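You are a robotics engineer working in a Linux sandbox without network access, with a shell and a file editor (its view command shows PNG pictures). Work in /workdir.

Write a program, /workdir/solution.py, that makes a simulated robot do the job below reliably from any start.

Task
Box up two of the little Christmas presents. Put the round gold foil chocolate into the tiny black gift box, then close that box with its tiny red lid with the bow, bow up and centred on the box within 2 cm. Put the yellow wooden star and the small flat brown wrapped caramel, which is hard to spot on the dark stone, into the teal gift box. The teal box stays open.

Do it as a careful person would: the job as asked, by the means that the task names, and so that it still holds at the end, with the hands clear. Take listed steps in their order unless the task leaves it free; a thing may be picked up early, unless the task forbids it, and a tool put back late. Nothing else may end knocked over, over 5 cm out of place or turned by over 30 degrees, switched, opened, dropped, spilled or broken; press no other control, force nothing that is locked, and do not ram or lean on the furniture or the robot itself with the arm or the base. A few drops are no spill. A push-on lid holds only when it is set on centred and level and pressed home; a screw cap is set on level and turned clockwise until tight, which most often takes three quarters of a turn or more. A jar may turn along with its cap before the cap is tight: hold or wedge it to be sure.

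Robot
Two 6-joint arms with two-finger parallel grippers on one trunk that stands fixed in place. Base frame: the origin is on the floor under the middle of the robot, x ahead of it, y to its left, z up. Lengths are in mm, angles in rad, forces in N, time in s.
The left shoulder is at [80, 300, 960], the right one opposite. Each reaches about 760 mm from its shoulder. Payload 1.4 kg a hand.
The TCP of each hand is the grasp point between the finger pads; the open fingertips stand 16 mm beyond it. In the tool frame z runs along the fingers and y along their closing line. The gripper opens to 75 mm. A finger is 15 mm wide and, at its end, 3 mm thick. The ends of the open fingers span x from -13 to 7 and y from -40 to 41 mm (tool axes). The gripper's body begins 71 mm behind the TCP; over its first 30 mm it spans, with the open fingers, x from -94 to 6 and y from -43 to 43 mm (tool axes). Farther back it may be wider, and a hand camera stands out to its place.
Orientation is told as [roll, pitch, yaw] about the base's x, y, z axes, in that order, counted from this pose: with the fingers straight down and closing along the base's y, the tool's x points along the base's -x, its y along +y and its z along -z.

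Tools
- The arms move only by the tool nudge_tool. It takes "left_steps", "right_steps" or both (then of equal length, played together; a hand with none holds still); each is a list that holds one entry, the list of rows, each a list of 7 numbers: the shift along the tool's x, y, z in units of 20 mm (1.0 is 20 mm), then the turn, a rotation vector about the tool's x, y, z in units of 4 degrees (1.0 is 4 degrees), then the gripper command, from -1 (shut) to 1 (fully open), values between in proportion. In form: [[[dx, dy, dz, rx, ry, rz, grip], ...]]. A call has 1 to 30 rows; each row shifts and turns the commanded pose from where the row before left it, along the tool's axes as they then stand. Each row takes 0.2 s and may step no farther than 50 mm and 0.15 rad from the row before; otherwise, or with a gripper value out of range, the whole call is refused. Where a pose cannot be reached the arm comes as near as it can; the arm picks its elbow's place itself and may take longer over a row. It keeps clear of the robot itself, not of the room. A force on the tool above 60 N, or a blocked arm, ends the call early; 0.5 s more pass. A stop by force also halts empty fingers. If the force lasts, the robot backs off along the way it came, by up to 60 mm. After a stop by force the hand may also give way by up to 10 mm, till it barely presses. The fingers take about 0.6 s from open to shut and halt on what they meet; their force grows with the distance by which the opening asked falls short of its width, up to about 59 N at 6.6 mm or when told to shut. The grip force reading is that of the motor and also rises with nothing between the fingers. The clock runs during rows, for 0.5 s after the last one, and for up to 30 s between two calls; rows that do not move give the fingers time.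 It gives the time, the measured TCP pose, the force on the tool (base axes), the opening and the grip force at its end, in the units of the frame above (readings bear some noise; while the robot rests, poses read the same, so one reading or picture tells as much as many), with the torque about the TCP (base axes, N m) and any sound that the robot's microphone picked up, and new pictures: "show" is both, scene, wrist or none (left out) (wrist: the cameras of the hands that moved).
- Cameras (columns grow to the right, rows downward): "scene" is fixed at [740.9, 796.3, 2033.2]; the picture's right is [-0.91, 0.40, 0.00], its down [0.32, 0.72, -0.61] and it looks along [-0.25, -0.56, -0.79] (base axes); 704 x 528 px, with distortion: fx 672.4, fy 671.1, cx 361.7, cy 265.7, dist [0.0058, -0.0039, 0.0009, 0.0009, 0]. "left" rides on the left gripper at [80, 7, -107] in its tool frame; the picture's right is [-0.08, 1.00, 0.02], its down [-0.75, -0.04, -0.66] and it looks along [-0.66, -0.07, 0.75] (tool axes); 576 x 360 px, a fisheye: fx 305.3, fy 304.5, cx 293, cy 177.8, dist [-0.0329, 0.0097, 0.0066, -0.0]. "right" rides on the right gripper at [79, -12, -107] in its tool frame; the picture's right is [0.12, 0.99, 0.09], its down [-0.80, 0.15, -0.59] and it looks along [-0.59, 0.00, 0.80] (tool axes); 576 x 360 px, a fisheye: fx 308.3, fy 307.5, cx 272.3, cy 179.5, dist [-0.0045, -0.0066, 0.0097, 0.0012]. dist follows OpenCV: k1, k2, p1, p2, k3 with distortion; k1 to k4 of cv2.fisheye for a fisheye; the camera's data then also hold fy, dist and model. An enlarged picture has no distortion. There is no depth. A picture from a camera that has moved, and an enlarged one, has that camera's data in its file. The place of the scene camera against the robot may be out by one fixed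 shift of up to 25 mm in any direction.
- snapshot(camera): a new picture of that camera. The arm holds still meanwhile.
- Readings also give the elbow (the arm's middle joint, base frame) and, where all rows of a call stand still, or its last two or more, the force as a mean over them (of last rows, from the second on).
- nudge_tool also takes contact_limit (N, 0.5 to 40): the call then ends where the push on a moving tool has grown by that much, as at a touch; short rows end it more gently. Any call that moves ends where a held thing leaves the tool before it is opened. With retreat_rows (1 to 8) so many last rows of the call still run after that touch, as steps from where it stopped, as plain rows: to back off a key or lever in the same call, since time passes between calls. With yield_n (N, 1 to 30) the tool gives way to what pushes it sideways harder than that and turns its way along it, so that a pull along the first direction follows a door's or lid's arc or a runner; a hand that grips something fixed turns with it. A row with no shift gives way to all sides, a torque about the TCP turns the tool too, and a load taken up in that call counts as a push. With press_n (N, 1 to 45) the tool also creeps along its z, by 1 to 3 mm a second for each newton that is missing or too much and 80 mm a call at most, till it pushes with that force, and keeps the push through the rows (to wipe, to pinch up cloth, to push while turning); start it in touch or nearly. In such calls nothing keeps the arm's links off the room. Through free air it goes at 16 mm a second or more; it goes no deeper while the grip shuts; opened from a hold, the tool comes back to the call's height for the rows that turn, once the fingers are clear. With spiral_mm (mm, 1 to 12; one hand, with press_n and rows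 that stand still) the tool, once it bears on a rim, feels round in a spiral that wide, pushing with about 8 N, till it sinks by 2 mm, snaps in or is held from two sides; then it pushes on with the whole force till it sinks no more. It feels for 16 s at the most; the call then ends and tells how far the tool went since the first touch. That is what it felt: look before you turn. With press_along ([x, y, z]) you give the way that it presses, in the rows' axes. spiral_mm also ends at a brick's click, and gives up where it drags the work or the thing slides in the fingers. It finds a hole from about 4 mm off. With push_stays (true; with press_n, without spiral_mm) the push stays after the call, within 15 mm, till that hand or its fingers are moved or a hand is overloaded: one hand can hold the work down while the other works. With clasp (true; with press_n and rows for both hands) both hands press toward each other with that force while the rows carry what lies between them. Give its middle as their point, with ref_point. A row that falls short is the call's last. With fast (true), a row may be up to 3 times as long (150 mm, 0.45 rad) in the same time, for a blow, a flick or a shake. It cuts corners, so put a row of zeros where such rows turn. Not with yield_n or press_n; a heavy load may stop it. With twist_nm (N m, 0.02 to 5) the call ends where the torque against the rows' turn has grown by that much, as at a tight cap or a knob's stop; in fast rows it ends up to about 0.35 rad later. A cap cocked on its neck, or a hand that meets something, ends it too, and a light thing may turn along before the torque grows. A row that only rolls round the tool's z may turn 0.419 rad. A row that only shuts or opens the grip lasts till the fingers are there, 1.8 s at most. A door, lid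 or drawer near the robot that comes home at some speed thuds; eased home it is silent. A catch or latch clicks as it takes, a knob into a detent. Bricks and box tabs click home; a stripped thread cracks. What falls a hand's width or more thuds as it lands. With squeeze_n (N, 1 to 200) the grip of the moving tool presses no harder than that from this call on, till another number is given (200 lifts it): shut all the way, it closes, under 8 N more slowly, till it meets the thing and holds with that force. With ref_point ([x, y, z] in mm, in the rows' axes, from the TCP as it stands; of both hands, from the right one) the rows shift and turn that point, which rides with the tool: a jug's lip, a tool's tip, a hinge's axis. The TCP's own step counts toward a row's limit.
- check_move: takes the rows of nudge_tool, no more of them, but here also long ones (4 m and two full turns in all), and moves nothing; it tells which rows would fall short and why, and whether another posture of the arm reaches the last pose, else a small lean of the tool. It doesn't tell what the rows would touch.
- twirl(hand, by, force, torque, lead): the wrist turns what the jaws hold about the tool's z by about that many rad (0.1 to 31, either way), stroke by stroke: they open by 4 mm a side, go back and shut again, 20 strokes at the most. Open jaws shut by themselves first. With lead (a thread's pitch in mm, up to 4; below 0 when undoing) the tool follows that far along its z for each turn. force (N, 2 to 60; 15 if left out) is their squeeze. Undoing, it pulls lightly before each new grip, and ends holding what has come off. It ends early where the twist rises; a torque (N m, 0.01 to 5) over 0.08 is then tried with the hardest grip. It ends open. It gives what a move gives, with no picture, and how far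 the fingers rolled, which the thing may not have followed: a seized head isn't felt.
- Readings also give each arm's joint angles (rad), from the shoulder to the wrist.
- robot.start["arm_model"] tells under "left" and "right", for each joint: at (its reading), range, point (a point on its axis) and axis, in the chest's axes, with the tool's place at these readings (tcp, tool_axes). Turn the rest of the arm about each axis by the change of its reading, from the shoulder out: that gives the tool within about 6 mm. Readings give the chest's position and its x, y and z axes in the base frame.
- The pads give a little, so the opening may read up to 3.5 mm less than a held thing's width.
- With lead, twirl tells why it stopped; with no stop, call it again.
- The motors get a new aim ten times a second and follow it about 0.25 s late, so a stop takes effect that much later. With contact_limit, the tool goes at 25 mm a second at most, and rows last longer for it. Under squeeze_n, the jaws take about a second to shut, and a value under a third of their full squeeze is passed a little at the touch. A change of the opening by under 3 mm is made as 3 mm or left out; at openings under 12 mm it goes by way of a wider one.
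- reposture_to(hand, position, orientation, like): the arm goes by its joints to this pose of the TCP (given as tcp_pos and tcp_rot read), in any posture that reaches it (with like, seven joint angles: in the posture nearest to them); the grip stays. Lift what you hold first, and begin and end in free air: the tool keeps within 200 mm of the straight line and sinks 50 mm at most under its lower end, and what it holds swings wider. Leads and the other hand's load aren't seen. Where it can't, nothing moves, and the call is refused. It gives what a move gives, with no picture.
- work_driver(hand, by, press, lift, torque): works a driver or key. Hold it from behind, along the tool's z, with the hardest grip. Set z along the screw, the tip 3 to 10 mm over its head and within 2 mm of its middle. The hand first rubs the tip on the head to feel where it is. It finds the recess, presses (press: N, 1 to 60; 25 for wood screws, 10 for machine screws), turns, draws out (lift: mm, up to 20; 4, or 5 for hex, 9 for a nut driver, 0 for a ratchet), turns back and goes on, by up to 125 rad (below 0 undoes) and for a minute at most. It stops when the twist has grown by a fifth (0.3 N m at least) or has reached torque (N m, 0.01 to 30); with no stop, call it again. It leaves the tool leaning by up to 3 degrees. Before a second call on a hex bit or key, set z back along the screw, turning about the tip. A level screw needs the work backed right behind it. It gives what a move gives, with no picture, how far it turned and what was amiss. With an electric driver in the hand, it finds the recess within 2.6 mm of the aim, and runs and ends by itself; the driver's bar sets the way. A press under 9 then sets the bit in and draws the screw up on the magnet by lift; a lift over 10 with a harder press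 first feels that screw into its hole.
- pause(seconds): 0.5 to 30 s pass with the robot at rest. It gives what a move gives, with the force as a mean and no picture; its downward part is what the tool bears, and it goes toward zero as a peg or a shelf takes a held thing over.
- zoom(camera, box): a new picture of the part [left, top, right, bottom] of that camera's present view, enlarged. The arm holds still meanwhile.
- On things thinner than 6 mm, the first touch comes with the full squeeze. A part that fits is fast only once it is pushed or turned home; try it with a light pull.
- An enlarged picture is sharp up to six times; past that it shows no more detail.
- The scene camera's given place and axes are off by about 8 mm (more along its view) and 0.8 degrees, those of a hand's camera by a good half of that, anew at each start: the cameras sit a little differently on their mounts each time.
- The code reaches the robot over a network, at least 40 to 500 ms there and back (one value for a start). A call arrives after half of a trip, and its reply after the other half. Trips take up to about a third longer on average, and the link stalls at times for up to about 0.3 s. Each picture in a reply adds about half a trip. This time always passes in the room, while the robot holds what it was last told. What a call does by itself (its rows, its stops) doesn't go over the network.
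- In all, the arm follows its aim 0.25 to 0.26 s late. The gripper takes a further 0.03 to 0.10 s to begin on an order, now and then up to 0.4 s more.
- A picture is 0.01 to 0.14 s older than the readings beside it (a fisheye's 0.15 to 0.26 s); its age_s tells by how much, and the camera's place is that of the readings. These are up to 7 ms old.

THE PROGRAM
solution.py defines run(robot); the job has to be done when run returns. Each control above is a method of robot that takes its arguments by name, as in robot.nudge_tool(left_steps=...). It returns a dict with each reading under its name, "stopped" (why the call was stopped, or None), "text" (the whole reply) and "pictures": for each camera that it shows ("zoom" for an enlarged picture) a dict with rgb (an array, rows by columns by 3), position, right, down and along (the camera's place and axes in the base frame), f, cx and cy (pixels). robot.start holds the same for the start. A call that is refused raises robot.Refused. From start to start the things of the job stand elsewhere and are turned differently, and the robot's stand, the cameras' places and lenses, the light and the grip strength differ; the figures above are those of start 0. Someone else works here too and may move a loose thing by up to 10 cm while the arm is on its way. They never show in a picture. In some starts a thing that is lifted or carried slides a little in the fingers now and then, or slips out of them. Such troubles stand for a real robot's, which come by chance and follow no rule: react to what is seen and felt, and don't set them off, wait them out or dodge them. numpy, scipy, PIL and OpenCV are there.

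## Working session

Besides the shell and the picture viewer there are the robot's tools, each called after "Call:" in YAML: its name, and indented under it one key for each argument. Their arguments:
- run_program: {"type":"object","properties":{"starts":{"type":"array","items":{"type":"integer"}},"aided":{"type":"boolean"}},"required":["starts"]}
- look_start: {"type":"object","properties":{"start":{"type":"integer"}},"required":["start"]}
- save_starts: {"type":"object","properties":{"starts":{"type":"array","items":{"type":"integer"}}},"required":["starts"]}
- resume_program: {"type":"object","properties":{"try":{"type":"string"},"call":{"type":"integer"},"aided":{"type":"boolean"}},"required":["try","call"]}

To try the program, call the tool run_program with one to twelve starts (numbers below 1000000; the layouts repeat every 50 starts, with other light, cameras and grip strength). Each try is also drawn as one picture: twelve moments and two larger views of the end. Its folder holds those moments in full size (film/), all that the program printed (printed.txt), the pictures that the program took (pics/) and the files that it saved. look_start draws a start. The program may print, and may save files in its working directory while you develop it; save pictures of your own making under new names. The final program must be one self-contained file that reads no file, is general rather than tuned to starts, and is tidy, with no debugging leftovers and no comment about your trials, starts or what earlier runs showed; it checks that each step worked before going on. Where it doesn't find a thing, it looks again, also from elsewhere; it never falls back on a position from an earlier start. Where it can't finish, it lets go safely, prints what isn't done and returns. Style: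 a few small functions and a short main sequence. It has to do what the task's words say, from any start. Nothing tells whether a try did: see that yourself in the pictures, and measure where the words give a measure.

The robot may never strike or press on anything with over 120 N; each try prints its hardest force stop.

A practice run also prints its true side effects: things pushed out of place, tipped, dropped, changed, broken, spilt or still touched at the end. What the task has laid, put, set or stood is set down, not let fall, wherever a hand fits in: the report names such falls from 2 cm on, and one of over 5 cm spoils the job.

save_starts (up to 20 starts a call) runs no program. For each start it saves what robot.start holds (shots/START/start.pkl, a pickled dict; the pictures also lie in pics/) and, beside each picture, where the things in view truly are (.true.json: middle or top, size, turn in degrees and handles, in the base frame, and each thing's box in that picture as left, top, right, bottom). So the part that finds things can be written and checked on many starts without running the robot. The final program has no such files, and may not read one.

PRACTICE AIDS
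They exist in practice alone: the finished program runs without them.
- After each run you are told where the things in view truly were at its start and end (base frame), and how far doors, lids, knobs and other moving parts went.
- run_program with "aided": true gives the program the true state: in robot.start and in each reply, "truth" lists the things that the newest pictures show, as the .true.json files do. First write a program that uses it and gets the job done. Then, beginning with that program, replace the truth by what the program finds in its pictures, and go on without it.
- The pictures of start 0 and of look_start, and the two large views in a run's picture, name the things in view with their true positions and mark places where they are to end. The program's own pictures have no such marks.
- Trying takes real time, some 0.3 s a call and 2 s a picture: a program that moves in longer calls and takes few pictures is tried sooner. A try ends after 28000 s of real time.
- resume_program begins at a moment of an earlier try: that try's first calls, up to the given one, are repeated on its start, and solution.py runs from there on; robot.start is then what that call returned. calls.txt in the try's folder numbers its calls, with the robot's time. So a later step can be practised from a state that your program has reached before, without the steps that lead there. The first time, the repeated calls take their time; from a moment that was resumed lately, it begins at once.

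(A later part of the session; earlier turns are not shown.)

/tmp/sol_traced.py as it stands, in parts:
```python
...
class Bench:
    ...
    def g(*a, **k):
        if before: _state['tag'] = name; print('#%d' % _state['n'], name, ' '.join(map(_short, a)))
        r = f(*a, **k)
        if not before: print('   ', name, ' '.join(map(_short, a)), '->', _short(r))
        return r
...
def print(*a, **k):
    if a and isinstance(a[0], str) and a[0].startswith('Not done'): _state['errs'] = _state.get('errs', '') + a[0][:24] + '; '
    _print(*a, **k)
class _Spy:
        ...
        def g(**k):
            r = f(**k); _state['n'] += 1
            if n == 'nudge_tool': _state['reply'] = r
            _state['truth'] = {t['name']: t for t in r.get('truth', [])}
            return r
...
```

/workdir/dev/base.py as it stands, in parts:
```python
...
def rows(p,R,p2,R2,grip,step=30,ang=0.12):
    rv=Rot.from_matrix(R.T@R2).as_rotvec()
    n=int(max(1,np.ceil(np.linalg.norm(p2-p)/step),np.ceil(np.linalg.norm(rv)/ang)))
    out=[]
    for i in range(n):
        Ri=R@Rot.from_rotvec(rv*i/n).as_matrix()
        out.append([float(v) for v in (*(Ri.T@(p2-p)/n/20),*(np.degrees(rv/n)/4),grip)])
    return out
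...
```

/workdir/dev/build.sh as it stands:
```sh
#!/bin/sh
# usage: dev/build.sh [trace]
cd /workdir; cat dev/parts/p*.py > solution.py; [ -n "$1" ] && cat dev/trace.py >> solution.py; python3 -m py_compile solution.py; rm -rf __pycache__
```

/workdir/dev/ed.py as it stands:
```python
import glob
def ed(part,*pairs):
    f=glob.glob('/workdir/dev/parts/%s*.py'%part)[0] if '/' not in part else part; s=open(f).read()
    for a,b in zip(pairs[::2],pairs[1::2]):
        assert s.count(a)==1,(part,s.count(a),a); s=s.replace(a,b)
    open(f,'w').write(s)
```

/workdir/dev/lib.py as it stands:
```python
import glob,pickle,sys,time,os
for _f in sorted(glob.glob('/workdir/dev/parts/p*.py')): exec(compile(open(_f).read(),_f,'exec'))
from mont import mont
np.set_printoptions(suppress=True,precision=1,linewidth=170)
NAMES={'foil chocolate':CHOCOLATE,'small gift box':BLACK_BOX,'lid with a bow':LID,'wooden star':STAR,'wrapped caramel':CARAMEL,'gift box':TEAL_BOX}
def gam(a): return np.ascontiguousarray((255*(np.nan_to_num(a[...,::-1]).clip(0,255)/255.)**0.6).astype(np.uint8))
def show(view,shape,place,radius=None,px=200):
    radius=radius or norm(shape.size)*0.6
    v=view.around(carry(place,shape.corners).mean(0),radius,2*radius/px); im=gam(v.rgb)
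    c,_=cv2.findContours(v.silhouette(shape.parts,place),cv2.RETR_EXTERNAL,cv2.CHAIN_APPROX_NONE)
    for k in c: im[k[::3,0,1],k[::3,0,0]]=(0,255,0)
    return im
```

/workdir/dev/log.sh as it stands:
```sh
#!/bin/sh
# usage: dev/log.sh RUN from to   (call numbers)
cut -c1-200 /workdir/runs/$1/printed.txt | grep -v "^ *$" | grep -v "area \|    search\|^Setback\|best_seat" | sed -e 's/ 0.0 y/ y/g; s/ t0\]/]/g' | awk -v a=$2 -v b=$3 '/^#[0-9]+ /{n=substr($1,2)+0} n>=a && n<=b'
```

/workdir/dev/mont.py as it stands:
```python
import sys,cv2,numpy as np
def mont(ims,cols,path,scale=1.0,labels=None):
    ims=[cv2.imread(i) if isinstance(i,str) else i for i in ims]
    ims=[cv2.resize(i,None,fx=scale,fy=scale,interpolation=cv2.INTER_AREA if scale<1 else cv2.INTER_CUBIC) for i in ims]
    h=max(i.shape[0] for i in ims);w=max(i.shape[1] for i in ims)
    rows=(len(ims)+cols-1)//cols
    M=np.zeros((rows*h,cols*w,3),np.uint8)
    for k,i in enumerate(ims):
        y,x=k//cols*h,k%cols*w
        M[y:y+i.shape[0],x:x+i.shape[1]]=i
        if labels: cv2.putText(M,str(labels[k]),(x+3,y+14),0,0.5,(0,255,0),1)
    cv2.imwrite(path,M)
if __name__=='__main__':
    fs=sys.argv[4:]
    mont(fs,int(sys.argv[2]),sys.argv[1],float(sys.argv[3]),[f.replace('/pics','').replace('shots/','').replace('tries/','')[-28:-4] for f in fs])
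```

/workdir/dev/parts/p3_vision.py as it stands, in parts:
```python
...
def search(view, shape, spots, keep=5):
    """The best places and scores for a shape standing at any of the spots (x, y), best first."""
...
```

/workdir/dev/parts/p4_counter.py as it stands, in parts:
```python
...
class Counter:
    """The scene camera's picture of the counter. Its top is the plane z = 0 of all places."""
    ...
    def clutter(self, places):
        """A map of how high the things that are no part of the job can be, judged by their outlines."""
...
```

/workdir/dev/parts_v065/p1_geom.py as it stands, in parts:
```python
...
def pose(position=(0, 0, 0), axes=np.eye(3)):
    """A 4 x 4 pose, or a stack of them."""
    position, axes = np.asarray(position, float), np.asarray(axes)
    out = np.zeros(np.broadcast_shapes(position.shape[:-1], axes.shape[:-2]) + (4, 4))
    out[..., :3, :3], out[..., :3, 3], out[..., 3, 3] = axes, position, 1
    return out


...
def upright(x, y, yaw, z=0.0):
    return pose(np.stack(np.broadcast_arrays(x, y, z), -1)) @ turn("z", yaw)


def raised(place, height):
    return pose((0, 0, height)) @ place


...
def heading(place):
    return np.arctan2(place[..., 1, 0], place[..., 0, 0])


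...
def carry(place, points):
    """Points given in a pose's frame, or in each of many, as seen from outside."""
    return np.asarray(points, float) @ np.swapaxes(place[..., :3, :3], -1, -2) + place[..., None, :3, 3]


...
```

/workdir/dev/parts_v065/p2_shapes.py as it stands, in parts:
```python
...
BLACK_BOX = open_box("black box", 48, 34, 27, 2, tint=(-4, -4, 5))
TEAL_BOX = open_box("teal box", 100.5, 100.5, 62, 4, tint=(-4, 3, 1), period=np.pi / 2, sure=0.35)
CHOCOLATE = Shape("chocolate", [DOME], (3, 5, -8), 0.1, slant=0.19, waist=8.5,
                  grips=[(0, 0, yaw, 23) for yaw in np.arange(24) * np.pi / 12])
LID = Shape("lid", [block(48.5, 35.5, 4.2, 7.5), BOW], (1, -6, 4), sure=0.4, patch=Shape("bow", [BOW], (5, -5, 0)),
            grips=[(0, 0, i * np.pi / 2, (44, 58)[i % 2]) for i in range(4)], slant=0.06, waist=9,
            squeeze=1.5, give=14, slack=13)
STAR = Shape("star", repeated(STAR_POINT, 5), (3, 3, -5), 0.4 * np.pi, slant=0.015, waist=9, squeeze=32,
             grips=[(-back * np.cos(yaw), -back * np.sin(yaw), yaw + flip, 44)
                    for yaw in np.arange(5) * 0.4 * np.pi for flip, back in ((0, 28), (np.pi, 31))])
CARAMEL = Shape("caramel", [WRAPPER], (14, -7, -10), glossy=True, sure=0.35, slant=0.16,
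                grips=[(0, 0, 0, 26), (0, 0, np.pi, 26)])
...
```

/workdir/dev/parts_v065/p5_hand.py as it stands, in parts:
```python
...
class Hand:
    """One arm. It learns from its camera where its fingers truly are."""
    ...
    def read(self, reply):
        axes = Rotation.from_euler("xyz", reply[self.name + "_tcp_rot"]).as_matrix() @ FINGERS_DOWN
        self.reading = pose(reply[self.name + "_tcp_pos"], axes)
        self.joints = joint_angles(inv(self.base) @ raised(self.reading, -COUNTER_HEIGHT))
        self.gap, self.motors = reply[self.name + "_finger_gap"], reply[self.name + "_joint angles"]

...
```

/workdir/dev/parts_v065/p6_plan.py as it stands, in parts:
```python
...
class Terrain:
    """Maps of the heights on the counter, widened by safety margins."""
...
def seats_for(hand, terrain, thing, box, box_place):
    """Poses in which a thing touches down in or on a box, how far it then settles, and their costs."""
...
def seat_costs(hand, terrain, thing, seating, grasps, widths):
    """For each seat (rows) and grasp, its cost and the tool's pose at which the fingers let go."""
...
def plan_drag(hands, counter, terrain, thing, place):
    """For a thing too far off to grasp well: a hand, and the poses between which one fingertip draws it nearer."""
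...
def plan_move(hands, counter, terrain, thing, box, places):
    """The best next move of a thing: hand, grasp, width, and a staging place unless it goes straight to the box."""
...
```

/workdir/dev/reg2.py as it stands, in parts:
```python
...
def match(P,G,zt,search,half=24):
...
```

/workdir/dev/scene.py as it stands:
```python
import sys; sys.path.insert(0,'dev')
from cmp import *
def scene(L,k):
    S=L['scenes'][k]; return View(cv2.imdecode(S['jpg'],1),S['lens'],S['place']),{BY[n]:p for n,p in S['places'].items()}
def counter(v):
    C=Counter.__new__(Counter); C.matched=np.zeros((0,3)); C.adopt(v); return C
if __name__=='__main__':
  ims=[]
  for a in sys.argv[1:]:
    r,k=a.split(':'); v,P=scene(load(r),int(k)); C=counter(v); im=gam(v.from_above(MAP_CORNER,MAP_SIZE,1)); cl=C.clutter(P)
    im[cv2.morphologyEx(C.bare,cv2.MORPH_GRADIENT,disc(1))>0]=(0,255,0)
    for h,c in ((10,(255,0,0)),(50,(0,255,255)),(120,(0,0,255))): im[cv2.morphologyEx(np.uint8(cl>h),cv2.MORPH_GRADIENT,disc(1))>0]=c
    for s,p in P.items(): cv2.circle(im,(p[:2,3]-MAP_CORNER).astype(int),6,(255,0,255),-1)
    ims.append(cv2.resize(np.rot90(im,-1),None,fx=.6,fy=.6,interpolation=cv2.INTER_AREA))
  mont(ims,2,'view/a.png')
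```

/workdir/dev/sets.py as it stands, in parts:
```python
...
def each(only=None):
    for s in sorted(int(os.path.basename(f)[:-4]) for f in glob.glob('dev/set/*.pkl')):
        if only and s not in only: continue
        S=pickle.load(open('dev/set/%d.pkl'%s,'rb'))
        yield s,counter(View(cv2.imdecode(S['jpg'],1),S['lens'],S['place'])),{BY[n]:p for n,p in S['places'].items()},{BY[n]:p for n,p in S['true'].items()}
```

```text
truly, at the end (base frame, mm): foil chocolate middle [395.0, -241.0, 917.0], turned 141.0 degrees; small gift box middle [393.0, -241.0, 918.0], turned -113.0 degrees; lid with a bow middle [393.0, -241.0, 939.0], turned 67.0 degrees; wooden star middle [414.0, 141.0, 916.0], turned 119.0 degrees; gift box middle [417.0, 143.0, 935.0], turned -6.0 degrees; wrapped caramel middle [421.0, 144.0, 934.0], turned 156.0 degrees; box lid middle [411.0, -752.0, 925.0], turned -136.0 degrees; front packing tape middle [597.0, -376.0, 989.0], turned -92.0 degrees
truly, parts that move: top kitchen chest drawer slides from 0 (shut) to 585 (open) mm: 0 at the start, 0 to 0 on the way, 0 at the end; second kitchen chest drawer slides from 0 (shut) to 585 (open) mm: 0 at the start, 0 to 0 on the way, 0 at the end
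                                                                                                                                                                                                                                                                                                                                                                                                                                                                                                                                                                                                                                                                                                                                                                                                                                                                                                                                                                                                                                                                                                                                                                                                                                                                                                                                                                                                                                                                                                                                                                                                                                                                                                                                                                                                                                                                                                                                                                                                                                                                                                                                                                                                                                                                                                                                                                                                                                                                                                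                                                                           real 609 s cpu 89 mb 279
```

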